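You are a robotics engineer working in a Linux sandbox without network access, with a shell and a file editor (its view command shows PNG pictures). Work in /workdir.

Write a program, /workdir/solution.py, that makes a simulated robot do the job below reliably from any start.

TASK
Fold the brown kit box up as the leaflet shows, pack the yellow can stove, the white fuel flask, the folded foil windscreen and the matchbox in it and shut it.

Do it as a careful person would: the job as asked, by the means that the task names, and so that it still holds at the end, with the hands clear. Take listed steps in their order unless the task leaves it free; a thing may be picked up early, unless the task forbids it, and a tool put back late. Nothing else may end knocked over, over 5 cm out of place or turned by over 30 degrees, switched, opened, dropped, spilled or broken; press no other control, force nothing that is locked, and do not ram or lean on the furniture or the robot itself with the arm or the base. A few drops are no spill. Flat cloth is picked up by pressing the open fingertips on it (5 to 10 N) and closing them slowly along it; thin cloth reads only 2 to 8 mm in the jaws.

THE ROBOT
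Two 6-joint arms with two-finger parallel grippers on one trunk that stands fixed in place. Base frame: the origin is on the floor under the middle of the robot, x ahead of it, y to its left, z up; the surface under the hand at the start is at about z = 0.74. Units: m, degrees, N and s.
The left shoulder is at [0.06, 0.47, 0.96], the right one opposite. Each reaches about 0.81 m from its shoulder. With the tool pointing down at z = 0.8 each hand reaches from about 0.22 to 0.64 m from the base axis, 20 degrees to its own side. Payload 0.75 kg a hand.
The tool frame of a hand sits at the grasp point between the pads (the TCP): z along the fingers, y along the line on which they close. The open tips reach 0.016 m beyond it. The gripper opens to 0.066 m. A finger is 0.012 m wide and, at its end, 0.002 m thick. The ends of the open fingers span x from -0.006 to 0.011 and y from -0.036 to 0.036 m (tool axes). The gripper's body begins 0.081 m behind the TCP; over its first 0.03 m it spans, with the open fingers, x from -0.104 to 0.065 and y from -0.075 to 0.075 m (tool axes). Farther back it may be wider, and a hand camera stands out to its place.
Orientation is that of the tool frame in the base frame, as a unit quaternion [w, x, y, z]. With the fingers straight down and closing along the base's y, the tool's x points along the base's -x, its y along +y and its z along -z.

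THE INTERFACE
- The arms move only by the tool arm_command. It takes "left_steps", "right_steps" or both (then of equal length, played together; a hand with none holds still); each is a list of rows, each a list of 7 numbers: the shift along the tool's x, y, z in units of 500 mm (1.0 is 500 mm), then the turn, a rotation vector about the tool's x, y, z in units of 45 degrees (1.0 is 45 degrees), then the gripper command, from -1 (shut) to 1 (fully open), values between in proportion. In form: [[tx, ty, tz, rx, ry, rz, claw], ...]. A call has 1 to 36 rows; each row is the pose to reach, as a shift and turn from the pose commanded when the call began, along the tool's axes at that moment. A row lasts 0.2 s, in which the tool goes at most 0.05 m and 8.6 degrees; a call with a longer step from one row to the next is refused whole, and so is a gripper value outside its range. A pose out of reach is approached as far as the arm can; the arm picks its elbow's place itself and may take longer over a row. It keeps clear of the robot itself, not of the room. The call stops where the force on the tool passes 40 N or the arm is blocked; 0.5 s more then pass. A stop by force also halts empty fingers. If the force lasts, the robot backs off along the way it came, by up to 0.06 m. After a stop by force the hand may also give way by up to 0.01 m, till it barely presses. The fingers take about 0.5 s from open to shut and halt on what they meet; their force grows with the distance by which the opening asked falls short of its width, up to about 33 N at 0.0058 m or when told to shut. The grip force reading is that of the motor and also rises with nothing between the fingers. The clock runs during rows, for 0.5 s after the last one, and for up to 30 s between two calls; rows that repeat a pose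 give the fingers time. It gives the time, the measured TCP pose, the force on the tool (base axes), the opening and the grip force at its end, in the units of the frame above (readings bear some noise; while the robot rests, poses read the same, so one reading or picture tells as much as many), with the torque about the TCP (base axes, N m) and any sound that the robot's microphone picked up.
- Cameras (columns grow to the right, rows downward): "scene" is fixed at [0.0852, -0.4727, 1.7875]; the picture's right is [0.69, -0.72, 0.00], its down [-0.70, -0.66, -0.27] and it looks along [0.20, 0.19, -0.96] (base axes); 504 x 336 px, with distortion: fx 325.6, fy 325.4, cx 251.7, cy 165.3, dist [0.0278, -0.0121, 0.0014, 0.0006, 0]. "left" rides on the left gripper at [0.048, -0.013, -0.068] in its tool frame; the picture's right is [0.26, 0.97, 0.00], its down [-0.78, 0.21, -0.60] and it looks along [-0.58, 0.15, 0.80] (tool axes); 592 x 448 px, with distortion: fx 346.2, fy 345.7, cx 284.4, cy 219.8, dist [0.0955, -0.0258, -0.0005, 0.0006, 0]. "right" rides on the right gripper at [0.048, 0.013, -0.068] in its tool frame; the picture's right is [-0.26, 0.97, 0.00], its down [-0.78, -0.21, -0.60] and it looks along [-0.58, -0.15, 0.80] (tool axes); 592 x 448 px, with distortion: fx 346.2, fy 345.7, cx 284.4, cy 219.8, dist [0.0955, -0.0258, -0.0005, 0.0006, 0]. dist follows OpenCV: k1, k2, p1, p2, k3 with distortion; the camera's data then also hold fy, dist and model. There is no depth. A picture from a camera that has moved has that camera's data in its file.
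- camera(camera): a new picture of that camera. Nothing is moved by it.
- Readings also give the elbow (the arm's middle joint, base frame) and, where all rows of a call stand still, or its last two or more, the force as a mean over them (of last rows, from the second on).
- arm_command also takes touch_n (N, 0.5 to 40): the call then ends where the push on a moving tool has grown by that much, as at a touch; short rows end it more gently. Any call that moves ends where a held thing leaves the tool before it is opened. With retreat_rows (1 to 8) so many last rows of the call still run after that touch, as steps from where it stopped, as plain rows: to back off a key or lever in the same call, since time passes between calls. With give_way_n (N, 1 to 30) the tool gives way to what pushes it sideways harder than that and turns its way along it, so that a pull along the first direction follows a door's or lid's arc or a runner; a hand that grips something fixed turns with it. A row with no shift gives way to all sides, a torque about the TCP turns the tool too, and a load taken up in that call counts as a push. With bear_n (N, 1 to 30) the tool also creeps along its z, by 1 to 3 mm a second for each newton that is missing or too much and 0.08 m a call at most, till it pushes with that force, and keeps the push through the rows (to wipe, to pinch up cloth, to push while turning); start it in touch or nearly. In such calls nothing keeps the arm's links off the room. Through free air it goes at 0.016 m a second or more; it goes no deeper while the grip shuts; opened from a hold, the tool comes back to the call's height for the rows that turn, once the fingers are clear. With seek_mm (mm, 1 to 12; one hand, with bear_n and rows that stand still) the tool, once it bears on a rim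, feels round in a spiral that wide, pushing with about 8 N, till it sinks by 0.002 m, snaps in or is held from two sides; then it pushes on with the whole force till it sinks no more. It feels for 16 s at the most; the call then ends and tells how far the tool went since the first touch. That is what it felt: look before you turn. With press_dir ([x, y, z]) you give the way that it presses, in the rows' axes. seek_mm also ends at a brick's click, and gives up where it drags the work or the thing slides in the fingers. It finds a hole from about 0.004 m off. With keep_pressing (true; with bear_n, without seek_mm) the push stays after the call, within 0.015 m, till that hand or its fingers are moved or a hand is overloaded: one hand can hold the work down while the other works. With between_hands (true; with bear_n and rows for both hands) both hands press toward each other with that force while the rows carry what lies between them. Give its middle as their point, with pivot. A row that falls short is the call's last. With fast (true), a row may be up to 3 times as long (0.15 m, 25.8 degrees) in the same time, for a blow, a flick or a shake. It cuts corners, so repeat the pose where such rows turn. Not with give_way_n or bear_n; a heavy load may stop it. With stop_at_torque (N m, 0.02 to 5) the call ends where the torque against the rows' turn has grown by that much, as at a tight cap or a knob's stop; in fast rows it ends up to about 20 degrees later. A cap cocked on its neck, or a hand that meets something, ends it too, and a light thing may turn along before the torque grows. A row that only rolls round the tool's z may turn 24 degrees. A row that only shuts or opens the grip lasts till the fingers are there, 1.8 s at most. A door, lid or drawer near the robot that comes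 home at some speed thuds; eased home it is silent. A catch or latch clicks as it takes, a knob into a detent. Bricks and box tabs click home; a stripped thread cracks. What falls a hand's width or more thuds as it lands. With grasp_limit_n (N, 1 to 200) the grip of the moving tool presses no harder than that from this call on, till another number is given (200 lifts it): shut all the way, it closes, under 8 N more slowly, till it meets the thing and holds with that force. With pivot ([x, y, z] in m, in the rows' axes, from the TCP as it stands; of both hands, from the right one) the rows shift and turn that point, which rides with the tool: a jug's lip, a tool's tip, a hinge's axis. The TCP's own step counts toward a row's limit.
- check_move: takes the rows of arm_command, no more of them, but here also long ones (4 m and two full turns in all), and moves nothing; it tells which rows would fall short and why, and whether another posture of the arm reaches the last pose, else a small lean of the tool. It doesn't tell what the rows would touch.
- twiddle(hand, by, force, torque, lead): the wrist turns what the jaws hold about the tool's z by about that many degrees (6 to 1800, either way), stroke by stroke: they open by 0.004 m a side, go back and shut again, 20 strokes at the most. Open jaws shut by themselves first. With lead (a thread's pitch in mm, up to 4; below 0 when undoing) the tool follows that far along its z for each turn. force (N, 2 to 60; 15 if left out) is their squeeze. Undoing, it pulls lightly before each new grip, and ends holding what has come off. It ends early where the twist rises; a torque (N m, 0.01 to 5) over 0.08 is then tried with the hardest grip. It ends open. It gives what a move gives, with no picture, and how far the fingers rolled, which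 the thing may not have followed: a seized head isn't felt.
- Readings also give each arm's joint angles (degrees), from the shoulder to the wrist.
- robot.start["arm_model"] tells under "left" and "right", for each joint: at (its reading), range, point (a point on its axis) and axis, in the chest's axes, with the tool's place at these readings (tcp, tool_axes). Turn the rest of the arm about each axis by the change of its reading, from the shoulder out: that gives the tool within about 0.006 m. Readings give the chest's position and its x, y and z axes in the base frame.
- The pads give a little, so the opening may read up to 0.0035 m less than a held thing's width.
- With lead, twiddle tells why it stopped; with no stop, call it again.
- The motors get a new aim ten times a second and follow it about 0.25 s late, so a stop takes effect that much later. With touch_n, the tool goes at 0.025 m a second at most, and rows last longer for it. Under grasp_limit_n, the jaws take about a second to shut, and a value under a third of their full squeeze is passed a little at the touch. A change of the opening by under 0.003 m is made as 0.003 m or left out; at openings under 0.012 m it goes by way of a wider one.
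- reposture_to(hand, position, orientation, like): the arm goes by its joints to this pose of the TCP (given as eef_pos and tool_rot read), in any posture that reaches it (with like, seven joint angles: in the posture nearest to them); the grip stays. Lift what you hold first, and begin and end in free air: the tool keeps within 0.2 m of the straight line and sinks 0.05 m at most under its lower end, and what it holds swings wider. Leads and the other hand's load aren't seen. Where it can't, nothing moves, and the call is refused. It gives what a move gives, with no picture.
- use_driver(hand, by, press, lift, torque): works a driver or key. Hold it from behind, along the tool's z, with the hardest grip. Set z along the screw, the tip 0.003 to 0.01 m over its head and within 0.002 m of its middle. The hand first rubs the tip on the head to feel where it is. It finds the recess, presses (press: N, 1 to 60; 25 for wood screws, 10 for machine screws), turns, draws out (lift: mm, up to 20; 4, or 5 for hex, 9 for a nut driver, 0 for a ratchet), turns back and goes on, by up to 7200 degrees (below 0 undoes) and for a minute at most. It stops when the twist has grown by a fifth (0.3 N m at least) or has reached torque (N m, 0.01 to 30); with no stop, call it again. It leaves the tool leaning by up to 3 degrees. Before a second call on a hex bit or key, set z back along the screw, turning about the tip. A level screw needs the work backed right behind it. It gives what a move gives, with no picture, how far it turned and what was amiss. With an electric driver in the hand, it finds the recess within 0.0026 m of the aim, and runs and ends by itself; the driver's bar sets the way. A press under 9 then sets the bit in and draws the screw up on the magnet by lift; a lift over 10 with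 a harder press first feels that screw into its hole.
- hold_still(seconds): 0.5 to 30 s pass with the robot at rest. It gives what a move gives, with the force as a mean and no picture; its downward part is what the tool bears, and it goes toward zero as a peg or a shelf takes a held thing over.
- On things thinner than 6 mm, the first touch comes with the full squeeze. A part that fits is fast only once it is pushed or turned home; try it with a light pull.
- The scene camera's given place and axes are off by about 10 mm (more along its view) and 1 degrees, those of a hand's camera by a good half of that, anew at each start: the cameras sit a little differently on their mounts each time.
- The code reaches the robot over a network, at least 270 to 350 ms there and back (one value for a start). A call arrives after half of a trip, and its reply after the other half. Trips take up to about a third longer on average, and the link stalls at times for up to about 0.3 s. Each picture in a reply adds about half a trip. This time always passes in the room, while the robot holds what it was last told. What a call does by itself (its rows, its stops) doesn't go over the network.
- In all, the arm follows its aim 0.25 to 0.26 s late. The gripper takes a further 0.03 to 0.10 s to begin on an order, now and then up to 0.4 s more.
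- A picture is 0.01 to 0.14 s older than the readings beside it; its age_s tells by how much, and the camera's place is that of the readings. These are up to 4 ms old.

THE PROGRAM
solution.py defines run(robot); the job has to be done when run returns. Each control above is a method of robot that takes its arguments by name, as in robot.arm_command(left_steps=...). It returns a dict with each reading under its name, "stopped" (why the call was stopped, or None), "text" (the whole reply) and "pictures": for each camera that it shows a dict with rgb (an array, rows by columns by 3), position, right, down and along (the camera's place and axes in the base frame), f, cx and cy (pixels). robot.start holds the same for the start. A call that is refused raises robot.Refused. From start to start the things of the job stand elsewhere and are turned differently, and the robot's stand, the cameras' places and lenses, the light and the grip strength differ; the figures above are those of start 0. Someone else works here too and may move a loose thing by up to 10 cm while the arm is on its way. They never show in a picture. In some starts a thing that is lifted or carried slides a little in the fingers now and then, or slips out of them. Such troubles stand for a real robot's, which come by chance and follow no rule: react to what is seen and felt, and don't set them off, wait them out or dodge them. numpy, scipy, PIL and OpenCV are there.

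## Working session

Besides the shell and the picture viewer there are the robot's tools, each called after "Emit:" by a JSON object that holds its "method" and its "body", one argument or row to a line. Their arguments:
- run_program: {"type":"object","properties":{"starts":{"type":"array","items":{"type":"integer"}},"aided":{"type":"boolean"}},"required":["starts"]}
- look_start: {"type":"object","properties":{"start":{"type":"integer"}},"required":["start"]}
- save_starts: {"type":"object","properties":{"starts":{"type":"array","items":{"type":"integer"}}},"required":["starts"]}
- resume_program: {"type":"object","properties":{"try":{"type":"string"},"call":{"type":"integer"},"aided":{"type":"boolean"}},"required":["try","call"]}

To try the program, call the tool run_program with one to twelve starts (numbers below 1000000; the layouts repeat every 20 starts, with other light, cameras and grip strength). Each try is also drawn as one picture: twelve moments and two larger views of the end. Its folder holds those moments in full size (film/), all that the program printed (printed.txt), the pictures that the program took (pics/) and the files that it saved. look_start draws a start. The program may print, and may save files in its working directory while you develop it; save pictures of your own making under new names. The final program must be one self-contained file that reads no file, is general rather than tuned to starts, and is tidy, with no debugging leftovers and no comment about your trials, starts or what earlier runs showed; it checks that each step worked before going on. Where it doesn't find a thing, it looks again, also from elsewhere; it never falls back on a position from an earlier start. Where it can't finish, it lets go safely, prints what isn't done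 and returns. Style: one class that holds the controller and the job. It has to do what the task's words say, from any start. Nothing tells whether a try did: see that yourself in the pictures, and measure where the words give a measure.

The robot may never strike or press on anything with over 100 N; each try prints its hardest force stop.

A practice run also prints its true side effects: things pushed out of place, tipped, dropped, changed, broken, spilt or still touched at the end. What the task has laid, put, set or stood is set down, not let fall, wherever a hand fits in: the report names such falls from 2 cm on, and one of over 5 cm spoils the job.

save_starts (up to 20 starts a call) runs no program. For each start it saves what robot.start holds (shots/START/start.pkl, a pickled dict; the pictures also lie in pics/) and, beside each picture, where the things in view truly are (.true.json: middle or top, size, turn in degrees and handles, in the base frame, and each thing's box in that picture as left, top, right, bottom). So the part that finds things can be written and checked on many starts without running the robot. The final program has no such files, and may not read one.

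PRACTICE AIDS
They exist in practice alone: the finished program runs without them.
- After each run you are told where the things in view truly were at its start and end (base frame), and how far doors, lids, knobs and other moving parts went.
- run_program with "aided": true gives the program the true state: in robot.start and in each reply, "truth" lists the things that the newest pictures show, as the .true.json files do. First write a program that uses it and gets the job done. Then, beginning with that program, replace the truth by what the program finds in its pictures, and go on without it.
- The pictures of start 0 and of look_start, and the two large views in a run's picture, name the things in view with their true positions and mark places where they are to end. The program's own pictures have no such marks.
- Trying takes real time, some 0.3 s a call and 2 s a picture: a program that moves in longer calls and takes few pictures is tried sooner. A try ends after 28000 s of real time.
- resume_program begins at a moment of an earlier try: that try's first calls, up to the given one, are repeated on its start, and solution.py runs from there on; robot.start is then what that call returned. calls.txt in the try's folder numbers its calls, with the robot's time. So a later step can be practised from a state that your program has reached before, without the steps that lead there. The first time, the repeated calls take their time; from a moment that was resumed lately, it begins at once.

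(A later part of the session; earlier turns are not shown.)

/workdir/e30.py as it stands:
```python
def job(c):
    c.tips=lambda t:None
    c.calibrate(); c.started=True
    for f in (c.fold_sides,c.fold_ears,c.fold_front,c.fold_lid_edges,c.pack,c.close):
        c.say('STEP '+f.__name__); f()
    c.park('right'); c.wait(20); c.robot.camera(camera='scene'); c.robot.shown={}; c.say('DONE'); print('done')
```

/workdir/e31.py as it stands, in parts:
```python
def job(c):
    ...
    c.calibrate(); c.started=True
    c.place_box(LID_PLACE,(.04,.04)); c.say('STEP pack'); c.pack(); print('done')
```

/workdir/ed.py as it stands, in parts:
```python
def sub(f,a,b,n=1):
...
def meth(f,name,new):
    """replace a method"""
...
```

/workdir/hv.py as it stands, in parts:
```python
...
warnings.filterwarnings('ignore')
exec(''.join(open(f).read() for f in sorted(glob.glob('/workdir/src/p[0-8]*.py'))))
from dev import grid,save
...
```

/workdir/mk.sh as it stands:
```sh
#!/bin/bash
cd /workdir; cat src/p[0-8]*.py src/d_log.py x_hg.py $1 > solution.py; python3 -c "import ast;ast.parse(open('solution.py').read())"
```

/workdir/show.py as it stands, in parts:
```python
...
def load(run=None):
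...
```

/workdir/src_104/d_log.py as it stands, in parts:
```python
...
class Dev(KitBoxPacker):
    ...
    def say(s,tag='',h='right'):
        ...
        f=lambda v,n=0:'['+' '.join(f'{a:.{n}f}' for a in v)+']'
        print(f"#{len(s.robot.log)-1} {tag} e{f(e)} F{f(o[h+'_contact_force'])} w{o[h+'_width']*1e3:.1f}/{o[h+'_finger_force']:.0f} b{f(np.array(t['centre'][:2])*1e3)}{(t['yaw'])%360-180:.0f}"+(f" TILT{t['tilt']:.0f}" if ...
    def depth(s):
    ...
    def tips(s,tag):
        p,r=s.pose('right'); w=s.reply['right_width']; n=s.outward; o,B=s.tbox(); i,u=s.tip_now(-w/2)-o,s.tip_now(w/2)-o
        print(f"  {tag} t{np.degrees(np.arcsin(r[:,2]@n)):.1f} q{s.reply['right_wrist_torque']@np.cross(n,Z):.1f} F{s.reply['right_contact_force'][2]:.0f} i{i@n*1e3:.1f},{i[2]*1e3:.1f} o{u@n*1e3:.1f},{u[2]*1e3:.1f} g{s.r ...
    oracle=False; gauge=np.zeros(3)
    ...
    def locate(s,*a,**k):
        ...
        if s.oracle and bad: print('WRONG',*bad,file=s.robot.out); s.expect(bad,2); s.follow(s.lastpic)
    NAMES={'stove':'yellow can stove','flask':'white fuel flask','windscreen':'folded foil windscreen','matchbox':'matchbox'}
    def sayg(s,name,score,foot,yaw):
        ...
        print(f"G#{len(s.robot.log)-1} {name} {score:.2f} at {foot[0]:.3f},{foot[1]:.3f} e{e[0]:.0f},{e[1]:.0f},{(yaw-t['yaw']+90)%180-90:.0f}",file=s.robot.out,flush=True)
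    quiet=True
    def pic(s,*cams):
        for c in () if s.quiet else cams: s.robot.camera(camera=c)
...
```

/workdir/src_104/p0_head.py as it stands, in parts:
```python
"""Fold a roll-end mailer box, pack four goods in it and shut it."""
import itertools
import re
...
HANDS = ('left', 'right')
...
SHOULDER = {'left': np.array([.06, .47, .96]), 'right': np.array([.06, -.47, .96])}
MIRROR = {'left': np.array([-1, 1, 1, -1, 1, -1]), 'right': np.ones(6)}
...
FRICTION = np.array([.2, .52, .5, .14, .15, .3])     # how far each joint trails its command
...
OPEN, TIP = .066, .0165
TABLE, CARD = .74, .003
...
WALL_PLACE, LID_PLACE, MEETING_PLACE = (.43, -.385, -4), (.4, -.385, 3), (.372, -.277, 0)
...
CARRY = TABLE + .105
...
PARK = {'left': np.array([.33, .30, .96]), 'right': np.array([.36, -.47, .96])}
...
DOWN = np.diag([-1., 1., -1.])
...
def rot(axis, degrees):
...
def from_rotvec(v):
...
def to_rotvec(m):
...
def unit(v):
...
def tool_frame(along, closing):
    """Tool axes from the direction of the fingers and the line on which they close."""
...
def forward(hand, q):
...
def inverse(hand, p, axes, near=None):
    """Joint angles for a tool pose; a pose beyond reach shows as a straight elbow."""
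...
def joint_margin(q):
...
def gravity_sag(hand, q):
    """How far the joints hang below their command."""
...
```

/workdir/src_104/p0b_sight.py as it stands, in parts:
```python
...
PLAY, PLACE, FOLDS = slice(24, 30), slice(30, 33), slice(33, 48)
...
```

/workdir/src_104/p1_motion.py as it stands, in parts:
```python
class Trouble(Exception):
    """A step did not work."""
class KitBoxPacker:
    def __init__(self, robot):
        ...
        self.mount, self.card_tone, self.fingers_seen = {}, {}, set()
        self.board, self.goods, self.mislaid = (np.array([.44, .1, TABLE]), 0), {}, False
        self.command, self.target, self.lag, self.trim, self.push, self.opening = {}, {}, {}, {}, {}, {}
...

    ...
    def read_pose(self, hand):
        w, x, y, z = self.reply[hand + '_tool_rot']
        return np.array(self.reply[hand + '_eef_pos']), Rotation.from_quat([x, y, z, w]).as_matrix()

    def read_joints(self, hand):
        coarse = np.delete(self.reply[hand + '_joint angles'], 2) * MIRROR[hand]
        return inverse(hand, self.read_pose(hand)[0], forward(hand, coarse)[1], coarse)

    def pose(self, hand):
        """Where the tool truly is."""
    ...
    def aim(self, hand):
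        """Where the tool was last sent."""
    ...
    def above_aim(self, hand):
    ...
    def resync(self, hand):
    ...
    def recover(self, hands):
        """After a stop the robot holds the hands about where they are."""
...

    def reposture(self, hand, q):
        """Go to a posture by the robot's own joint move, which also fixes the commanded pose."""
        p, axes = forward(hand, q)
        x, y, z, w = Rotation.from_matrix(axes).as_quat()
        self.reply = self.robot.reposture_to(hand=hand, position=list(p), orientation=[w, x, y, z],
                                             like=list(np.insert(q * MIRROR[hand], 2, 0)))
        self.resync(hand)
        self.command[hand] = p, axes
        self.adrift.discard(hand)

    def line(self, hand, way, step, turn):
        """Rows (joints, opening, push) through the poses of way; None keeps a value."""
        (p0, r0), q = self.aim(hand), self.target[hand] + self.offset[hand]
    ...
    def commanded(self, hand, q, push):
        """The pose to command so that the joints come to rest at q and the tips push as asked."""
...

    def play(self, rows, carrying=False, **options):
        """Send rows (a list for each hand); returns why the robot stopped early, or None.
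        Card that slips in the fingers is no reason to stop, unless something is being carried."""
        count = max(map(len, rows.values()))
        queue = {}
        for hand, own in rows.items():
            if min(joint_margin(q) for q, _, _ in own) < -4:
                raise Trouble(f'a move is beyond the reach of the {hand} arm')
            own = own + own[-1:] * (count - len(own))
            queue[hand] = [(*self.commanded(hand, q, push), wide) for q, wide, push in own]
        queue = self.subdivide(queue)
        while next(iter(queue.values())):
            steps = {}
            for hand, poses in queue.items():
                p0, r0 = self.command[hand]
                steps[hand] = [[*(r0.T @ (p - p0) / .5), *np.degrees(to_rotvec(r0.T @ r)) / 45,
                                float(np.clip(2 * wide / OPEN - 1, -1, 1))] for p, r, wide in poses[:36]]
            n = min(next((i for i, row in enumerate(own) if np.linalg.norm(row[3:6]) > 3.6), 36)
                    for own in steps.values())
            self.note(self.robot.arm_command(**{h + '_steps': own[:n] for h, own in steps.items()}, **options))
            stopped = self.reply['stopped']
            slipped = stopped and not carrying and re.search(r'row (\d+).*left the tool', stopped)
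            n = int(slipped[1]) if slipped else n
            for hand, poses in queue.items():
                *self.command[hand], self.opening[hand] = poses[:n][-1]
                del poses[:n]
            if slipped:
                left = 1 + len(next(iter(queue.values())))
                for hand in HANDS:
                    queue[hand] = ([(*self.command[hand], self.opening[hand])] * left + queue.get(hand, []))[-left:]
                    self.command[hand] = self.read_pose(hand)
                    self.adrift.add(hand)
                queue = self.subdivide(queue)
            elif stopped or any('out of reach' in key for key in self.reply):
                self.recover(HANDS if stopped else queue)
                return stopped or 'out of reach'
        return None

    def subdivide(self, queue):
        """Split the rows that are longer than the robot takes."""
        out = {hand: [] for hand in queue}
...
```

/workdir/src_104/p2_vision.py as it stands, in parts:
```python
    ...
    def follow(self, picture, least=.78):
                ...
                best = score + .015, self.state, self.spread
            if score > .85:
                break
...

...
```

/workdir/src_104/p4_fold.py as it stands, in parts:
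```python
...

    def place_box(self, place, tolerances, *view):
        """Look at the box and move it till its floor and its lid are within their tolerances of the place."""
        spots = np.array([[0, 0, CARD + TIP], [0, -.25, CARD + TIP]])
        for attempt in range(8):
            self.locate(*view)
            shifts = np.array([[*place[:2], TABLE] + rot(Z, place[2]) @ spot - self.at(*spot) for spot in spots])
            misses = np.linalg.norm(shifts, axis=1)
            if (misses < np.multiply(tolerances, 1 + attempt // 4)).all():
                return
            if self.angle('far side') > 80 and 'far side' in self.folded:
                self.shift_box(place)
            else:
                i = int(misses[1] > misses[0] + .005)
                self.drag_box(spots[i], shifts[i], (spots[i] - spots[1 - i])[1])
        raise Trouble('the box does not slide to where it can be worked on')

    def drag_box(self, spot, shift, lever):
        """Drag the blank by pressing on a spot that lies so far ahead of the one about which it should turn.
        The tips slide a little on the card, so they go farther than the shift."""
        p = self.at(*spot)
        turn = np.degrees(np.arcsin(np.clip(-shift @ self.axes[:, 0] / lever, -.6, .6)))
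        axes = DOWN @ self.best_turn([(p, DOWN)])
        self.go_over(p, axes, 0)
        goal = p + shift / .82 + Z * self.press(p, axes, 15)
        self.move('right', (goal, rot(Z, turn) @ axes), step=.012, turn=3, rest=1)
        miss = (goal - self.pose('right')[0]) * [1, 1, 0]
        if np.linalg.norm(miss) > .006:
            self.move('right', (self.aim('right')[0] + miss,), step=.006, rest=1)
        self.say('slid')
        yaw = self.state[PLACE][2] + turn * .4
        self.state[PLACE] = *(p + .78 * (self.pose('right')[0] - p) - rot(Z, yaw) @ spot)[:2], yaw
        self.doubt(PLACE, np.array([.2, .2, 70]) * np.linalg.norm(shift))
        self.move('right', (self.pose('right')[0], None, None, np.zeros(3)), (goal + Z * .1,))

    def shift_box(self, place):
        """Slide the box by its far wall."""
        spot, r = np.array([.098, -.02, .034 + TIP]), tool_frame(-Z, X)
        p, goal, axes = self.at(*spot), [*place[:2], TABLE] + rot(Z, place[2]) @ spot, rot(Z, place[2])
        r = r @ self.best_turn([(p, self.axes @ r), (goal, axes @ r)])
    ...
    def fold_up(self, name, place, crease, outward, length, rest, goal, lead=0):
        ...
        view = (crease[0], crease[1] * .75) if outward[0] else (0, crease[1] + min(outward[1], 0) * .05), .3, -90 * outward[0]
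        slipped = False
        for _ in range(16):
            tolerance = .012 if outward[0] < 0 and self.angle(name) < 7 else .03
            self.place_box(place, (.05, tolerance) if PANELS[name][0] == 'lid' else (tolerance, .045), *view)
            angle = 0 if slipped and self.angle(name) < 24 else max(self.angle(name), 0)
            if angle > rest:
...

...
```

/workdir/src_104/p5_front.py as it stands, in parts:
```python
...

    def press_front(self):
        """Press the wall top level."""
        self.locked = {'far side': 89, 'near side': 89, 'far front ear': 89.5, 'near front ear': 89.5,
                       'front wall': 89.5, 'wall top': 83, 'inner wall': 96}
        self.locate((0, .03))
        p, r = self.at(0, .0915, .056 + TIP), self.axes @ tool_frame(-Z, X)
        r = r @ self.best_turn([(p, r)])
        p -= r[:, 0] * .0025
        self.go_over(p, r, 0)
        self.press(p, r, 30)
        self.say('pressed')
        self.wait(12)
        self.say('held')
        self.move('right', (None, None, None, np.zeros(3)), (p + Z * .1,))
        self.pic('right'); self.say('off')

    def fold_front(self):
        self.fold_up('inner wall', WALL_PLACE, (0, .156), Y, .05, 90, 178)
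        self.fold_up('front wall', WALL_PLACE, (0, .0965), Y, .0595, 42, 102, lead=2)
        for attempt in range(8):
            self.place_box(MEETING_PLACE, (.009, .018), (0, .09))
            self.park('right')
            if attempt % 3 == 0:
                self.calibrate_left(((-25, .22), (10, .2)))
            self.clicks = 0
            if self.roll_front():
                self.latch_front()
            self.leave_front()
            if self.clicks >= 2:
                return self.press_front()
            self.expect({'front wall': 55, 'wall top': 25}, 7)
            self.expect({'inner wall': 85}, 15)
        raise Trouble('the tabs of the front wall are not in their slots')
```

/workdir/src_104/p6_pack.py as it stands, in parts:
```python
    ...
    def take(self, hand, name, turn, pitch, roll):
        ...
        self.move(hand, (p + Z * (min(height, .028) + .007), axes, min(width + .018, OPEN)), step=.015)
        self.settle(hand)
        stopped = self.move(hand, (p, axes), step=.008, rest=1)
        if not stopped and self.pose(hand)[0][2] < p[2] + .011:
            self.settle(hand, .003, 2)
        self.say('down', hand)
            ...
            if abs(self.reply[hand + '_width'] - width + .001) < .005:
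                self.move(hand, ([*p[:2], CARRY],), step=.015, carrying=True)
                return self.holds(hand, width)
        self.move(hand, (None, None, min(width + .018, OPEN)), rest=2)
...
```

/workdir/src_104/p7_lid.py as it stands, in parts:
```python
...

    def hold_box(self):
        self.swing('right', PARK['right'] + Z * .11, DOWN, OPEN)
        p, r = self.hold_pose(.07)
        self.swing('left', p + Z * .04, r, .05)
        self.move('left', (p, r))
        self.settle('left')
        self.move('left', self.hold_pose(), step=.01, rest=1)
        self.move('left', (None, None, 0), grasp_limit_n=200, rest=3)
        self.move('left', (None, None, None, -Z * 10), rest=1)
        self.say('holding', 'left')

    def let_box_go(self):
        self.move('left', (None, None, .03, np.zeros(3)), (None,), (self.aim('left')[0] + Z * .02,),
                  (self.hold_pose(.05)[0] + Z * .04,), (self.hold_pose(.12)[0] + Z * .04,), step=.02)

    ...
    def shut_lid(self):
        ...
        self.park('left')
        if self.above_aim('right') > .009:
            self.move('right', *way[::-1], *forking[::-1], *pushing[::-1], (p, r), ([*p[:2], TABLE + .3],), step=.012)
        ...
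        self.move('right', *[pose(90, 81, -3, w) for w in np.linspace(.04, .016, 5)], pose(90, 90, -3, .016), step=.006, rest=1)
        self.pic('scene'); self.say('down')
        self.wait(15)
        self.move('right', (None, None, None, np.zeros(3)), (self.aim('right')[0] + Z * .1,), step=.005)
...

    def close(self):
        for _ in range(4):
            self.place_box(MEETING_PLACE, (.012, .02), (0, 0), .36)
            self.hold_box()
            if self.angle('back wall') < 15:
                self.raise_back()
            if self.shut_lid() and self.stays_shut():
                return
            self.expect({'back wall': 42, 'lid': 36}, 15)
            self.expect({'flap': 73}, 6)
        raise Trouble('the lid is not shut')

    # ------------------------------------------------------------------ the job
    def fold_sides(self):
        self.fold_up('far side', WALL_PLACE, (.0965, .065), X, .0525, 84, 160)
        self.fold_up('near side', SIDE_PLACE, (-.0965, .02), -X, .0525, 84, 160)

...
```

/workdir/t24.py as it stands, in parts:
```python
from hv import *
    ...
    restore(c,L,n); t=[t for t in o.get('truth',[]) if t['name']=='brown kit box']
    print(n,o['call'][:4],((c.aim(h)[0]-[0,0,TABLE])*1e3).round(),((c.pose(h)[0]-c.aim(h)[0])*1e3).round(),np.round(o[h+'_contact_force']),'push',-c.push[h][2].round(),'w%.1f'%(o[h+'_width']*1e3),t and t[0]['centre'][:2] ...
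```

```bash
cd /workdir && cat > /tmp/e1.py <<'E'
from ed import *
# 1 drag spots
meth('p4','place_box','''
    def place_box(self, place, tolerances, *view):
        """Look at the box and move it till its floor and its lid are within their tolerances of the place."""
        for attempt in range(8):
            self.locate(*view)
            spots = np.array([[np.clip(.31 - self.at(0, y, 0)[0], 0, .07), y, CARD + TIP] for y in (0, -.25)])
            shifts = np.array([[*place[:2], TABLE] + rot(Z, place[2]) @ spot - self.at(*spot) for spot in spots])
            misses = np.linalg.norm(shifts, axis=1)
            if (misses < np.multiply(tolerances, 1 + attempt // 4)).all():
                return
            if self.angle('far side') > 80 and 'far side' in self.folded:
                self.shift_box(place)
            else:
                i = int(misses[1] > misses[0] + .005 and self.at(*spots[1])[0] > .295)
                self.drag_box(spots[i], shifts[i], (spots[i] - spots[1 - i])[1])
        raise Trouble('the box does not slide to where it can be worked on')
''')
# 2 hold
meth('p7','hold_box','''
    def hold_box(self):
        """Take the near side wall from above with the left hand; returns whether it is between the fingers."""
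        self.swing('right', PARK['right'] + Z * .11, DOWN, OPEN)
        p, r = self.hold_pose()
        self.swing('left', self.hold_pose(.07)[0] + Z * .04, r, .05)
        self.move('left', (p + Z * .045,))
        self.settle('left', .002, 2)
        self.move('left', (p,), step=.008, rest=1)
        self.move('left', (None, None, 0), grasp_limit_n=200, rest=3)
        self.move('left', (None, None, None, -Z * 10), rest=1)
        self.say('holding', 'left')
        return self.reply['left_width'] > .001
''')
meth('p7','close','''
    def close(self):
        for _ in range(5):
            self.place_box(MEETING_PLACE, (.012, .02), (0, 0), .36)
            if not self.hold_box():
                self.let_box_go()
                self.park('left')
                continue
            if self.angle('back wall') < 15:
                self.raise_back()
            if self.shut_lid() and self.stays_shut():
                return
            self.expect({'back wall': 42, 'lid': 36}, 15)
            self.expect({'flap': 73}, 6)
        raise Trouble('the lid is not shut')
''')
sub('p7',"if self.above_aim('right') > .009:","if self.above_aim('right') > .011:")
sub('p7',"        self.pic('scene'); self.say('down')\n","        self.settle('right', .003, 2)\n        self.pic('scene'); self.say('down')\n")
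sub('p2',"if score > .85:","if score > .87:")
# 3 stops
meth('p1','play','''
    def play(self, rows, carrying=False, **options):
        """Send rows (a list for each hand); returns why the robot stopped early, or None.
        Card that slips in the fingers is no reason to stop, unless something is being carried."""
        if min(joint_margin(q) for own in rows.values() for q, _, _ in own) < -4:
            raise Trouble('a move is beyond the reach of an arm')
        count = max(map(len, rows.values()))
        queue = self.subdivide({hand: [(*self.commanded(hand, q, push), wide)
                                       for q, wide, push in own + own[-1:] * (count - len(own))]
                                for hand, own in rows.items()})
        while next(iter(queue.values())):
            steps = {hand: self.steps(hand, poses[:36]) for hand, poses in queue.items()}
            n = min(map(len, steps.values()))
            self.note(self.robot.arm_command(**{hand + '_steps': steps[hand][:n] for hand in steps}, **options))
            stopped = self.reply['stopped']
            slipped = stopped and not carrying and re.search(r'row (\\d+).*left the tool', stopped)
            earlier = dict(self.command)
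            for hand, poses in queue.items():
                for _ in range(min(int(slipped[1]), n) if slipped else n):
                    earlier[hand] = self.command[hand]
                    *self.command[hand], self.opening[hand] = poses.pop(0)
            if slipped:
                count = 1 + len(next(iter(queue.values())))
                for hand in HANDS:
                    queue[hand] = ([(*self.command[hand], self.opening[hand])] * count + queue.get(hand, []))[-count:]
                    self.halted(hand, earlier[hand])
                queue = self.subdivide(queue)
            elif stopped or any('out of reach' in key for key in self.reply):
                self.recover(HANDS if stopped else queue)
                return stopped or 'out of reach'
        return None

    def steps(self, hand, poses):
        """The rows of one call, which end before the tool has turned half round."""
        p0, r0 = self.command[hand]
        rows = [[*(r0.T @ (p - p0) / .5), *np.degrees(to_rotvec(r0.T @ r)) / 45,
                 float(np.clip(2 * wide / OPEN - 1, -1, 1))] for p, r, wide in poses]
        return list(itertools.takewhile(lambda row: np.linalg.norm(row[3:6]) < 3.6, rows))

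    def halted(self, hand, earlier):
        """A stop in mid-row makes the pose of that moment the command; the joints run on a little beyond it."""
        q = self.read_joints(hand)
        overrun = 1.25 * (inverse(hand, *self.command[hand], q) - inverse(hand, *earlier, q))
        sag = gravity_sag(hand, q)
        self.command[hand] = forward(hand, q - np.clip(overrun, sag - FRICTION, sag + FRICTION))
        self.adrift.add(hand)
''')
meth('p1','reposture','''
    def reposture(self, hand, q):
        """Go to a posture by the robot's own joint move, which also fixes the commanded pose."""
        p, axes = forward(hand, q)
        x, y, z, w = Rotation.from_matrix(axes).as_quat()
        with contextlib.suppress(self.robot.Refused):
            self.note(self.robot.reposture_to(hand=hand, position=list(p), orientation=[w, x, y, z],
                                              like=list(np.insert(q * MIRROR[hand], 2, 0))))
            self.resync(hand)
            self.command[hand] = p, axes
            self.adrift.discard(hand)
''')
sub('p0_','import itertools','import contextlib\nimport itertools')
E
python3 /tmp/e1.py 2>&1 || PYTHONPATH=/workdir python3 /tmp/e1.py; grep -n "def halted" src/p1_motion.py; grep -rn "left the tool" runs/104_start138/out.txt | head -3; python3 - <<'E'
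import sys; sys.path.insert(0,'/workdir')
from hv import *
for r in ('104_start138','104_start145','103_start136'):
    L=pickle.load(open(glob.glob(f'/workdir/runs/{r}')[0]+'/log.pkl','rb'))
    for o in L:
        if o.get('stopped'): print(r,o['n'],o['call'],o['stopped'][:140])
        if o.get('heard'): print(r,o['n'],o['call'],'HEARD',o['heard'])
E
```

```text
144:    def halted(self, hand, earlier):
104_start138 151 arm_command stopped in row 4 (right hand): the held thing left the tool; the commanded pose is now the measured one
104_start138 237 arm_command stopped in row 4 (right hand): the held thing left the tool; the commanded pose is now the measured one
104_start138 241 arm_command stopped in row 1 (right hand): the held thing left the tool; the commanded pose is now the measured one
104_start138 523 arm_command HEARD click, click
104_start138 969 arm_command stopped in row 8 (right hand): the held thing left the tool; the commanded pose is now the measured one
104_start145 163 arm_command stopped in row 5 (right hand): the held thing left the tool; the commanded pose is now the measured one
104_start145 205 arm_command stopped in row 5 (right hand): the held thing left the tool; the commanded pose is now the measured one
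104_start145 384 arm_command stopped in row 10 (right hand): the force on the tool passed its limit at 40 N (the readings are from after the stop); the commanded pose is
104_start145 517 arm_command stopped in row 4 (right hand): the held thing left the tool; the commanded pose is now the measured one
104_start145 518 arm_command stopped in row 1 (right hand): the held thing left the tool; the commanded pose is now the measured one
104_start145 575 hold_still HEARD click, click
104_start145 649 arm_command stopped in row 4 (right hand): the held thing left the tool; the commanded pose is now the measured one
104_start145 763 arm_command stopped in row 4 (right hand): the held thing left the tool; the commanded pose is now the measured one
104_start145 986 arm_command stopped in row 5 (left hand): the held thing left the tool; the commanded pose is now the measured one
103_start136 42 arm_command stopped in row 3 (right hand): the force on the tool passed its limit at 64 N (the readings are from after the stop); the commanded pose is 
103_start136 53 arm_command stopped in row 4 (right hand): the force on the tool passed its limit at 44 N (the readings are from after the stop); the commanded pose is 
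103_start136 113 arm_command stopped in row 7 (right hand): the held thing left the tool; the commanded pose is now the measured one
103_start136 242 arm_command stopped in row 2 (right hand): the held thing left the tool; the commanded pose is now the measured one
103_start136 260 arm_command stopped in row 4 (right hand): the held thing left the tool; the commanded pose is now the measured one
103_start136 348 arm_command stopped in row 10 (right hand): the force on the tool passed its limit at 40 N (the readings are from after the stop); the commanded pose is
103_start136 544 arm_command stopped in row 6 (right hand): the force on the tool passed its limit at 40 N (the readings are from after the stop); the commanded pose is 
103_start136 562 arm_command stopped in row 4 (left hand): the arm was blocked (hand on the other arm); the commanded pose is now the measured one
103_start136 579 arm_command stopped in row 7 (right hand): the held thing left the tool; the commanded pose is now the measured one
103_start136 591 arm_command HEARD click, click
103_start136 671 arm_command stopped in row 5 (right hand): the held thing left the tool; the commanded pose is now the measured one
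103_start136 1103 arm_command stopped in row 8 (right hand): the held thing left the tool; the commanded pose is now the measured one
```

```bash
cd /workdir && python3 t24.py 103_start136 'range(33,70)'; sed -n 9,22p runs/103_start136/out.txt | cut -c1-200; python3 t24.py 103_start136 'range(343,354)'; grep -n '^#34[0-9]\|^#35[0-9]\|^V#3[45]' runs/103_start136/out.txt | cut -c1-200;  python3 t24.py 104_start145 'range(379,390)'; grep -n '^#38[0-9]\|^V#3[789]' runs/104_start145/out.txt | cut -c1-200
```

```text
33 arm_ [ 528. -260.  205.] [ 1. -1. -1.] [-12.  -5.  -2.] push -0.0 w66.0 [0.39, -0.326] 
35 arm_ [ 269. -537.  120.] [-0.  2.  2.] [ 7. -1. -1.] push -0.0 w0.0 [0.39, -0.326] 
36 arm_ [ 269. -537.   24.] [-4.  3. -0.] [2. 0. 3.] push -0.0 w0.0 [0.39, -0.326] 
37 arm_ [ 269. -537.   19.] [-4.  2. -1.] [-3.  2. 21.] push 4.0 w0.0 [0.39, -0.326] 
38 arm_ [ 269. -537.   19.] [-4.  2. -0.] [-4.  3. 31.] push 9.0 w0.0 [0.39, -0.326] 
39 arm_ [ 269. -537.   19.] [-4.  2. -0.] [-6.  3. 28.] push 6.0 w0.0 [0.39, -0.326] 
40 arm_ [ 269. -537.   19.] [-4.  2. -0.] [-5.  3. 27.] push 6.0 w0.0 [0.39, -0.326] 
41 arm_ [ 269. -537.   19.] [-4.  2. -0.] [-5.  3. 27.] push 6.0 w0.0 [0.39, -0.326] 
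42 arm_ [ 444. -656.   19.] [-171.  115.   -0.] [-8.  7. 28.] push 6.0 w2.5 [0.394, -0.33] stopped in row 3 (right hand): the force on the tool passed its limit at 64 N (the reading
43 arm_ [ 444. -656.   18.] [-9. -2.  2.] [-6.  6.  3.] push -0.0 w0.0 [0.402, -0.338] 
44 arm_ [ 444. -656.  119.] [-10.  -3.   1.] [-1. -1. -5.] push -0.0 w0.0 [0.402, -0.338] 
45 arm_ [ 598. -300.  205.] [ 1. -6.  1.] [-18.  -5.  -4.] push -0.0 w66.0 [0.402, -0.338] 
46 repo [ 598. -300.  205.] [ -1.  -5. -10.] [-17.  -6.  -3.] push -0.0 w66.0 [0.402, -0.338] 
48 arm_ [ 294. -555.  120.] [ 1. -0.  2.] [ 6. -1. -1.] push -0.0 w0.0 [0.402, -0.338] 
49 arm_ [ 294. -555.   24.] [-2.  1. -1.] [ 1. -0.  3.] push -0.0 w0.0 [0.402, -0.338] 
50 arm_ [ 294. -555.   20.] [-3.  1. -1.] [ 0. -2. 14.] push 4.0 w0.0 [0.402, -0.338] 
51 arm_ [ 294. -555.   19.] [-3.  1. -0.] [-4.  1. 24.] push 9.0 w0.0 [0.402, -0.338] 
52 arm_ [ 294. -555.   19.] [-3.  1. -0.] [-4.  1. 16.] push 6.0 w0.0 [0.402, -0.338] 
53 arm_ [ 439. -652.   18.] [-141.   94.    0.] [1. 0. 1.] push 6.0 w0.0 [0.406, -0.339] stopped in row 4 (right hand): the force on the tool passed its limit at 44 N (the reading
54 arm_ [ 439. -652.   19.] [1. 1. 1.] [-7.  5.  3.] push -0.0 w0.0 [0.406, -0.339] 
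55 arm_ [ 439. -652.  118.] [-1.  2. -2.] [ 2.  2. -4.] push -0.0 w0.0 [0.406, -0.339] 
56 arm_ [ 597. -292.  205.] [-2.  1. -1.] [-18.  -6.  -3.] push -0.0 w66.0 [0.406, -0.339] 
57 repo [ 597. -292.  205.] [ -3.   1. -10.] [-13.  -4.  -1.] push -0.0 w66.0 [0.406, -0.339] 
59 arm_ [ 300. -557.  120.] [-0. -1.  1.] [ 7. -1. -1.] push -0.0 w0.0 [0.406, -0.339] 
60 arm_ [ 300. -557.   23.] [-3. -0. -0.] [3. 1. 3.] push -0.0 w0.0 [0.406, -0.339] 
61 arm_ [ 300. -557.   19.] [-3. -0. -1.] [ 1.  0. 10.] push 4.0 w0.0 [0.406, -0.339] 
62 arm_ [ 300. -557.   18.] [-3. -0. -0.] [-2.  0. 20.] push 9.0 w0.0 [0.406, -0.339] 
63 arm_ [ 300. -557.   18.] [-3. -0. -0.] [-4.  2. 20.] push 6.0 w0.0 [0.406, -0.339] 
64 arm_ [ 300. -557.   18.] [-3. -0. -0.] [-6.  1. 21.] push 6.0 w0.0 [0.406, -0.339] 
65 arm_ [ 300. -557.   18.] [-3. -0. -0.] [-5.  1. 22.] push 6.0 w0.0 [0.406, -0.339] 
66 arm_ [ 437. -651.   18.] [-2.  5. -1.] [-9.  7. 10.] push 6.0 w0.0 [0.471, -0.4] 
67 arm_ [ 437. -651.  118.] [-1.  0. -6.] [ 1.  1. -5.] push -0.0 w0.0 [0.471, -0.401] 
68 arm_ [ 595. -289.  205.] [-3.  1. -3.] [-18.  -6.  -3.] push -0.0 w66.0 [0.471, -0.401] 
V#20 r 0.89 p0,0,0 e0.1,0.2,-0.0 
V#22 r 0.75! p0,0,0 e0.1,0.2,-0.2 
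V#22 r 0.47! p0,0,0 e75.2,-21.1,-11.0 
V#22 r 0.75 p0,0,0 e0.1,0.2,-0.2 
V#24 r 0.86 p0,0,0 e-0.2,0.0,-0.0 
V#27 l 0.91 p0,0,0 e-1.8,4.3,0.7 
V#29 l 0.80 p0,0,0 e-0.6,1.4,0.2 
V#31 l 0.89 p0,0,0 e-0.0,0.0,-0.0 
#32 STEP fold_sides e[2 -1 -3] F[0 -1 -2] w66.0/0 b[390 -326]-32   
V#34 r 0.92 p0,0,0 e0.1,0.6,-0.1 
#43 slid e[-9 -2 2] F[-6 6 3] w0.0/0 b[402 -338]-29   
V#47 r 0.27! p59,-56,12 e57.3,-55.2,11.5 
V#47 r 0.91 p59,-56,12 e1.0,1.0,0.0 
#54 slid e[1 1 1] F[-7 5 3] w0.0/0 b[406 -339]-28   
343 arm_ [ 442. -206.   16.] [-0. -0.  1.] [ 0.  2. 21.] push 21.0 w56.0 [0.41, -0.388] 
344 arm_ [ 442. -207.   16.] [-0. -0.  1.] [ 4.  3. 18.] push 21.0 w55.0 [0.41, -0.388] 
345 arm_ [ 442. -207.   17.] [-0.  0.  0.] [ 5.  4. 19.] push 21.0 w55.0 [0.41, -0.388] 
346 arm_ [ 442. -209.   24.] [-1. -3. -0.] [ 5.  4. 23.] push 23.0 w54.5 [0.41, -0.388] 
347 arm_ [ 441. -211.   29.] [-1. -5. -0.] [ 1. -0. 31.] push 24.0 w53.7 [0.41, -0.388] 
348 arm_ [ 441. -215.   33.] [-2. -7. -1.] [ 0. -1.  0.] push 19.0 w52.0 [0.41, -0.388] stopped in row 10 (right hand): the force on the tool passed its limit at 40 N (the readin
349 hold [ 439. -222.   32.] [-0.  0.  0.] [-2. -1.  1.] push -0.0 w53.5 [0.41, -0.389] 
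350 arm_ [ 443. -202.   18.] [ 3. -3.  0.] [-7. -6.  5.] push 6.0 w63.8 [0.41, -0.39] 
351 arm_ [ 443. -198.  118.] [ 6. -0.  2.] [ 1. -0. -5.] push -0.0 w63.5 [0.41, -0.39] 
352 arm_ [ 370. -206.  205.] [6. 1. 4.] [ 7.  6. -0.] push -0.0 w63.5 [0.41, -0.39] 
353 repo [ 370. -206.  205.] [-0. -1. -4.] [1. 0. 2.] push -0.0 w63.5 [0.41, -0.39] 
18:V#34 r 0.92 p0,0,0 e0.1,0.6,-0.1 
114:#345  to 0 tilt -0 w 56 e[-0 0 0] F[5 4 19] w55.0/9 b[410 -388]-9 I=2  
115:#346  to 15 tilt 13 w 56 e[-1 -3 -0] F[5 4 23] w54.5/8 b[410 -388]-9 T=6 I=10  
116:#347  to 30 tilt 27 w 55 e[-1 -5 -0] F[1 -0 31] w53.7/8 b[410 -388]-9 T=10 I=19  
117:#348  to 45 tilt 40 w 55 e[0 0 0] F[0 -1 0] w52.0/5 b[410 -388]-8 I=34   ol passed its limit at 40 N (the readings are from after the stop); the com
118:#351  released e[6 -0 2] F[1 -0 -5] w63.5/0 b[410 -390]-9 I=12  
119:V#355 r 0.85 p2,7,1 e1.2,0.1,0.5 I:3/12
379 arm_ [ 460. -210.   16.] [-0. -1.  1.] [-4. -2. 24.] push 22.0 w57.1 [0.417, -0.395] 
380 arm_ [ 460. -210.   16.] [-0. -1.  0.] [-4. -2. 24.] push 22.0 w55.9 [0.417, -0.395] 
381 arm_ [ 459. -211.   17.] [ 0. -1.  0.] [ 5.  3. 22.] push 22.0 w55.9 [0.417, -0.395] 
382 arm_ [ 459. -212.   23.] [-1. -4. -0.] [ 5.  3. 24.] push 23.0 w55.2 [0.417, -0.395] 
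383 arm_ [ 459. -215.   28.] [-1. -7. -0.] [ 2. -2. 29.] push 22.0 w54.4 [0.417, -0.395] 
384 arm_ [ 458. -219.   32.] [ -2. -10.  -1.] [-0.  1. -1.] push 18.0 w53.7 [0.417, -0.395] stopped in row 10 (right hand): the force on the tool passed its limit at 40 N (the readin
385 hold [ 456. -228.   31.] [-0. -0.  0.] [-1.  0.  0.] push -0.0 w53.9 [0.417, -0.395] 
386 arm_ [ 461. -206.   17.] [ 2. -2.  0.] [-9. -6.  5.] push 6.0 w63.6 [0.417, -0.395] 
387 arm_ [ 461. -202.  117.] [ 2. -0.  2.] [ 1. -0. -5.] push -0.0 w63.4 [0.417, -0.395] 
388 arm_ [ 385. -213.  205.] [1. 2. 4.] [ 8.  7. -0.] push -0.0 w63.4 [0.417, -0.395] 
389 repo [ 385. -213.  205.] [-2.  1. -2.] [0. 2. 4.] push -0.0 w63.4 [0.417, -0.395] 
108:#381  to 0 tilt -0 w 56 e[0 -1 0] F[5 3 22] w55.9/10 b[417 -395]-13 I=6  
109:#382  to 19 tilt 13 w 56 e[-1 -4 -0] F[5 3 24] w55.2/9 b[417 -395]-13 T=6 I=15  
110:#383  to 34 tilt 27 w 55 e[-1 -7 -0] F[2 -2 29] w54.4/8 b[417 -395]-13 T=12 I=23  
111:#384  to 49 tilt 40 w 54 e[0 0 0] F[-0 1 -1] w53.7/8 b[417 -395]-13 I=38   ol passed its limit at 40 N (the readings are from after the stop); the com
112:#387  released e[2 -0 2] F[1 -0 -5] w63.4/0 b[417 -395]-14 I=17  
113:V#391 r .85 p-1,-3,1 e0.3,-2.4,0.5 I:7/17
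```

```bash
cd /workdir && cat > /tmp/e2.py <<'E'
from ed import *
meth('p4','drag_box','''
    def drag_box(self, spot, shift, lever):
        """Drag the blank by pressing on a spot that lies so far ahead of the one about which it should turn.
        The tips slide a little on the card, so they go farther than the shift; near the shoulder they trail
        the wrist, so that they do not dig in."""
        p = self.at(*spot)
        turn = np.degrees(np.arcsin(np.clip(-shift @ self.axes[:, 0] / lever, -.6, .6)))
        radius = (p - SHOULDER['right']) * [1, 1, 0]
        axes = rot(np.cross(Z, unit(radius)), np.interp(np.linalg.norm(radius), [.27, .42], [22, 0])) @ DOWN
        axes = axes @ self.best_turn([(p, axes)])
        self.go_over(p, axes, 0)
        goal = p + shift / .82 + Z * self.press(p, axes, 15)
        stopped = self.move('right', (goal, rot(Z, turn) @ axes), step=.012, turn=3, rest=1)
        miss = (goal - self.pose('right')[0]) * [1, 1, 0]
        if not stopped and np.linalg.norm(miss) > .006:
            self.move('right', (self.aim('right')[0] + miss,), step=.006, rest=1)
        self.say('slid')
        end, yaw = self.pose('right')[0], self.state[PLACE][2] + turn * .4
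        self.state[PLACE] = *(p + .78 * (end - p) - rot(Z, yaw) @ spot)[:2], yaw
        self.doubt(PLACE, np.array([.2, .2, 70]) * np.linalg.norm(shift))
        self.move('right', (end, None, None, np.zeros(3)), (end + Z * .1,))
''')
meth('p5','press_front','''
    def press_front(self):
        """Press the wall top level, over each tab if only one was heard."""
        self.locked = {'far side': 89, 'near side': 89, 'far front ear': 89.5, 'near front ear': 89.5,
                       'front wall': 89.5, 'wall top': 83, 'inner wall': 96}
        self.locate((0, .03))
        for x in (0,) if self.clicks > 1 else (.053, -.053):
            p, r = self.at(x, .0915, .056 + TIP), self.axes @ tool_frame(-Z, X)
            r = r @ self.best_turn([(p, r)])
            p -= r[:, 0] * .0025
            self.go_over(p, r, 0)
            self.press(p, r, 30)
            self.say('pressed')
            self.wait(12)
            self.say('held')
            self.move('right', (None, None, None, np.zeros(3)), (p + Z * .1,))
            self.pic('right'); self.say('off')
''')
meth('p5','fold_front','''
    def fold_front(self):
        self.fold_up('inner wall', WALL_PLACE, (0, .156), Y, .05, 90, 178)
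        self.fold_up('front wall', WALL_PLACE, (0, .0965), Y, .0595, 42, 102, lead=2)
        for attempt in itertools.count():
            if self.clicks:
                return self.press_front()
            if attempt == 6:
                raise Trouble('the tabs of the front wall are not in their slots')
            self.place_box(MEETING_PLACE, (.009, .018), (0, .09))
            self.park('right')
            if attempt % 3 == 0:
                self.calibrate_left(((-25, .22), (10, .2)))
            if self.roll_front():
                self.latch_front()
            self.leave_front()
            self.expect({'front wall': 55, 'wall top': 20}, 8)
            self.expect({'inner wall': 88}, 15)
''')
sub('p4',"""        slipped = False
        for _ in range(16):
""","""        slipped = False
        if name in self.folded:
            return
        for _ in range(16):
""")
sub('p6',"""                self.move(hand, ([*p[:2], CARRY],), step=.015, carrying=True)
""","""                self.taken_at[hand] = p, axes
                self.move(hand, ([*p[:2], CARRY],), step=.015, carrying=True)
""")
sub('p6',"""        self.settle(hand)
        stopped = self.move(hand, (p, axes), step=.008, rest=1)
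""","""        self.settle(hand)
        self.hover(hand, name)
        stopped = self.move(hand, (p, axes), step=.008, rest=1)
""")
sub('p1',"self.board, self.goods, self.mislaid = (np.array([.44, .1, TABLE]), 0), {}, False","self.board, self.goods, self.taken_at, self.mislaid = (np.array([.44, .1, TABLE]), 0), {}, {}, False")
open('/workdir/src/p7_lid.py','a').write('''
    def withdraw(self):
        """Put back what is carried, let go of the rest and take both hands away."""
        for hand in HANDS:
            self.target[hand] = self.read_joints(hand)
            carrying = hand in self.taken_at and self.opening[hand] == 0 and self.reply[hand + '_width'] > .03
            with contextlib.suppress(Trouble, self.robot.Refused):
                if carrying:
                    p, axes = self.taken_at[hand]
                    self.swing(hand, [*p[:2], CARRY], axes)
                    self.move(hand, (p,), step=.008, rest=1)
                self.move(hand, (None, None, min(self.reply[hand + '_width'] + .02, OPEN), np.zeros(3)), rest=3)
                self.move(hand, (self.aim(hand)[0] + Z * .06,))
            with contextlib.suppress(Trouble, self.robot.Refused):
                self.park(hand)

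    def work(self):
        """Do the steps in their order; one that goes wrong is begun afresh, but not for ever."""
        steps = [('find the blank', self.calibrate), ('fold the sides up', self.fold_sides),
                 ('fold the ears in', self.fold_ears), ('roll the front wall over', self.fold_front),
                 ('fold the flap and the wings', self.fold_lid_edges), ('pack the goods', self.pack),
                 ('shut the lid', self.close)]
        setbacks = 0
        while steps and setbacks < 3:
            try:
                self.say('STEP ' + steps[0][1].__name__)
                steps[0][1]()
                del steps[0]
            except (Trouble, self.robot.Refused) as trouble:
                print(f'Could not {steps[0][0]}: {trouble}')
                self.say(f'TROUBLE {trouble}')
                setbacks += 1
                self.withdraw()
        if steps:
            print('Not done:', ', '.join(name for name, _ in steps))
        else:
            self.withdraw()
            print('The box is folded, packed and shut.')
''')
sub('d_log',"    quiet=True\n","""    def hover(s,hand,name):
        pic=s.develop(s.robot.camera(camera=hand)['pictures'][hand],hand); s.robot.log[-1]['hover']=name
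    quiet=True
""")
open('/workdir/e30.py','w').write('''def job(c):
    c.tips=lambda t:None
    cal=c.calibrate
    def calibrate(): cal(); c.started=True
    c.calibrate=calibrate
    c.work(); c.wait(20); c.robot.camera(camera='scene'); c.robot.shown={}; c.say('DONE')
''')
E
PYTHONPATH=/workdir python3 /tmp/e2.py; ./mk.sh e30.py; python3 - <<'E'
import sys; sys.path.insert(0,'/workdir')
from hv import *
for p,g in (((.30,-.537),(.47,-.66)),((.30,-.40),(.46,-.68)),((.31,-.3),(.45,-.4)),((.33,-.68),(.42,-.62)),((.3,-.47),(.5,-.66))):
    p=np.array([*p,.76]); g=np.array([*g,.76]); radius=(p-SHOULDER['right'])*[1,1,0]
    axes = rot(np.cross(Z, unit(radius)), np.interp(np.linalg.norm(radius), [.27, .42], [22, 0])) @ DOWN
    print(axes[:,2].round(2),inverse('right',p,axes),inverse('right',p+Z*.1,axes),inverse('right',g,rot(Z,30)@axes))
E
```

```text
[-0.4  0.1 -0.9] [-15.6  24.5 126.6   0.   50.9 -15.6] [-15.6   8.4 124.2   0.   69.5 -15.6] [-19.6  48.4  75.9 -12.5  74.6 -44.2]
[-0.4 -0.1 -0.9] [ 16.3  24.6 126.4   0.   51.   16.3] [ 16.3   8.5 124.    0.   69.5  16.3] [-19.   43.   87.1 -22.8  61.5 -36. ]
[-0.2 -0.2 -0.9] [ 34.2  27.6 118.    0.   51.7  34.2] [ 34.2  13.3 115.4   0.   68.6  34.2] [ 16.5  36.2  99.9 -15.2  56.7  -3.7]
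[-0.2  0.1 -1. ] [-37.9  29.  113.2  -0.   49.2 -37.9] [-37.9  15.7 110.3  -0.   65.4 -37.9] [-21.3  34.8 101.3  -3.2  55.  -49.2]
[-0.4  0.  -0.9] [  0.   23.6 128.6   0.   49.7   0. ] [  0.    7.  126.2   0.   68.8   0. ] [-16.8  51.1  70.2 -16.5  74.7 -40.2]
```

```bash
cd /workdir && python3 - <<'E'
from ed import *
sub('p7',"""        else:
            self.withdraw()
""","""        else:
            self.park('right')
""")
E
./mk.sh e30.py; python3 -m pyflakes solution.py 2>/dev/null | head; rm -rf src_105; cp -r src src_105; ls
```

```text
dev.py
e1.py
e10.py
e11.py
e12.py
e13.py
e14.py
e15.py
e16.py
e17.py
e18.py
e19.py
e2.py
e20.py
e21.py
e22.py
e23.py
e24.py
e25.py
e25n.py
e26.py
e26n.py
e27.py
e28.py
e29.py
e3.py
e30.py
e31.py
e4.py
e5.py
e6.py
e7.py
e8.py
e9.py
ed.py
hv.py
last.sh
lay.py
lg.py
mk.sh
old
pics
runs
shots
show.py
side.py
sim.py
solution.py
src
src_101
src_103
src_104
src_105
start0
t10.py
t11.py
t12.py
t13.py
t14.py
t15.py
t16.py
t17.py
t18.py
t19.py
t2.py
t20.py
t21.py
t22.py
t23.py
t24.py
t3.py
t30.py
t4.py
t5.py
t6.py
t7.py
t8.py
t9.py
t_track.py
v
x_hg.py
x_kin.py
x_lib.py
```

```bash
cd /workdir && cat > fake.py <<'E'
"""dry run on a kinematic dummy: catches exceptions and over-long rows"""
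import sys,glob,pickle
src=sys.argv[1] if len(sys.argv)>1 else None
exec(open(src).read() if src else ''.join(open(f).read() for f in sorted(glob.glob('/workdir/src/p[0-8]*.py'))))
class Fake:
    class Refused(Exception): pass
    def __init__(s,n):
        s.start=pickle.load(open(f'/workdir/shots/{n}/start.pkl','rb')); s.n=0; s.rows=0; s.rng=np.random.default_rng(1); s.floor={h:0 for h in HANDS}; s.heard=None
        s.q={h:np.delete(s.start[h+'_joint angles'],2)*MIRROR[h] for h in HANDS}; s.w={h:OPEN for h in HANDS}
        s.c={h:(np.array(s.start[h+'_eef_pos']),Rotation.from_quat(np.roll(s.start[h+'_tool_rot'],-1)).as_matrix()) for h in HANDS}
    def out(s,stopped=None):
        s.n+=1; o=dict(stopped=stopped,heard=s.heard); s.heard=None
        for h in HANDS:
            p,r=s.c[h]; o.update({h+'_eef_pos':list(p),h+'_tool_rot':list(np.roll(Rotation.from_matrix(r).as_quat(),1)),h+'_joint angles':list(np.insert(s.q[h]*MIRROR[h],2,0)),h+'_width':max(s.w[h],s.floor[h]),h+'_finger_force':8.,h+'_contact_force':[0,0,20.],h+'_wrist_torque':[0,0,0.]})
        return o
    def arm_command(s,grasp_limit_n=None,**k):
        assert len({len(v) for v in k.values()})==1; n=len(next(iter(k.values()))); assert 1<=n<=36
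        stop=s.rng.integers(1,n+1) if s.rng.random()<.02 else None; s.rows+=n
        for key,rows in k.items():
            h=key[:-6]; p0,r0=s.c[h]
            for row in rows[:stop]:
                p,r=p0+r0@row[:3]*.5,r0@from_rotvec(np.radians(row[3:6])*45)
                assert np.linalg.norm(p-s.c[h][0])<.05 and np.degrees(np.linalg.norm(to_rotvec(r.T@s.c[h][1])))<8.6 and abs(row[6])<=1
                s.c[h]=p,r; s.w[h]=(row[6]+1)*OPEN/2; s.q[h]=inverse(h,p,r,s.q[h])
        return s.out(stop and f'stopped in row {stop} (right hand): the held thing left the tool')
    def reposture_to(s,hand,position,orientation,like):
        s.c[hand]=np.array(position),Rotation.from_quat(np.roll(orientation,-1)).as_matrix(); s.q[hand]=inverse(hand,*s.c[hand]); return s.out()
    def hold_still(s,seconds): return s.out()
class T(KitBoxPacker):
    def say(s,t='',*a):
        if t[:4] in('STEP','TROU'): print(t,s.robot.n,s.robot.rows)
    sayg=tips=pic=hover=lambda *a:None
    def snap(s,name):
        if name in HANDS and s.reply[name+'_width']<OPEN-.002: s.move(name,(None,None,OPEN))
        return dict(hand=name)
    def see_fingers(s,p): s.fingers_seen.add(p['hand'])
    def find_box(s,p): st=s.state.copy(); st[PLACE]=.322,-.282,-21; return st
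    def follow(s,p,*a):
        s.card_tone[p['hand']]=0; s.spread*=0
        return True
    def drag_box(s,*a): KitBoxPacker.drag_box(s,*a); s.state[PLACE]=s.want
    def place_box(s,place,*a,**k): s.want=place; KitBoxPacker.place_box(s,place,*a,**k)
    TRUE={'stove':(np.array([.458,.049,.749]),0),'flask':(np.array([.51,.134,.749]),130),'matchbox':(np.array([.407,.122,.749]),130),'windscreen':(np.array([.575,.182,.749]),130)}
    def match(s,*a): return .9,np.array([.5,.12,.74]),-50
    def find_good(s,pics,name,point,radius,taken=()):
        f,y=s.TRUE[name]; return (.8 if np.abs(f-point)[:2].max()<radius and s.angle('lid')<80 else .1),f,y
    def take(s,hand,name,turn,*a): s.robot.floor[hand]=s.width(name,turn); return KitBoxPacker.take(s,hand,name,turn,*a)
    def put(s,hand,name,*a):
        if not hasattr(s,'once'): s.once=1; raise Trouble('test')
        KitBoxPacker.put(s,hand,name,*a); s.TRUE[name]=s.goods[name]; s.robot.floor[hand]=.002
    def roll_front(s): s.robot.floor['right']=.01; r=KitBoxPacker.roll_front(s); s.robot.floor['right']=0; s.robot.heard='click, click'; return r
c=T(Fake(11)); c.work(); print(c.robot.n,c.robot.rows)
E
time python3 fake.py
```

```text
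STEP calibrate 0 0
STEP fold_sides 17 147
STEP fold_ears 228 1247
STEP fold_front 279 1674
STEP fold_lid_edges 473 2621
STEP pack 759 3920
Could not pack the goods: test
TROUBLE test 774 4018
STEP pack 783 4056
STEP close 935 4886
The box is folded, packed and shut.
979 5304
real	0m17.754s
user	0m17.899s
sys	0m0.052s
```

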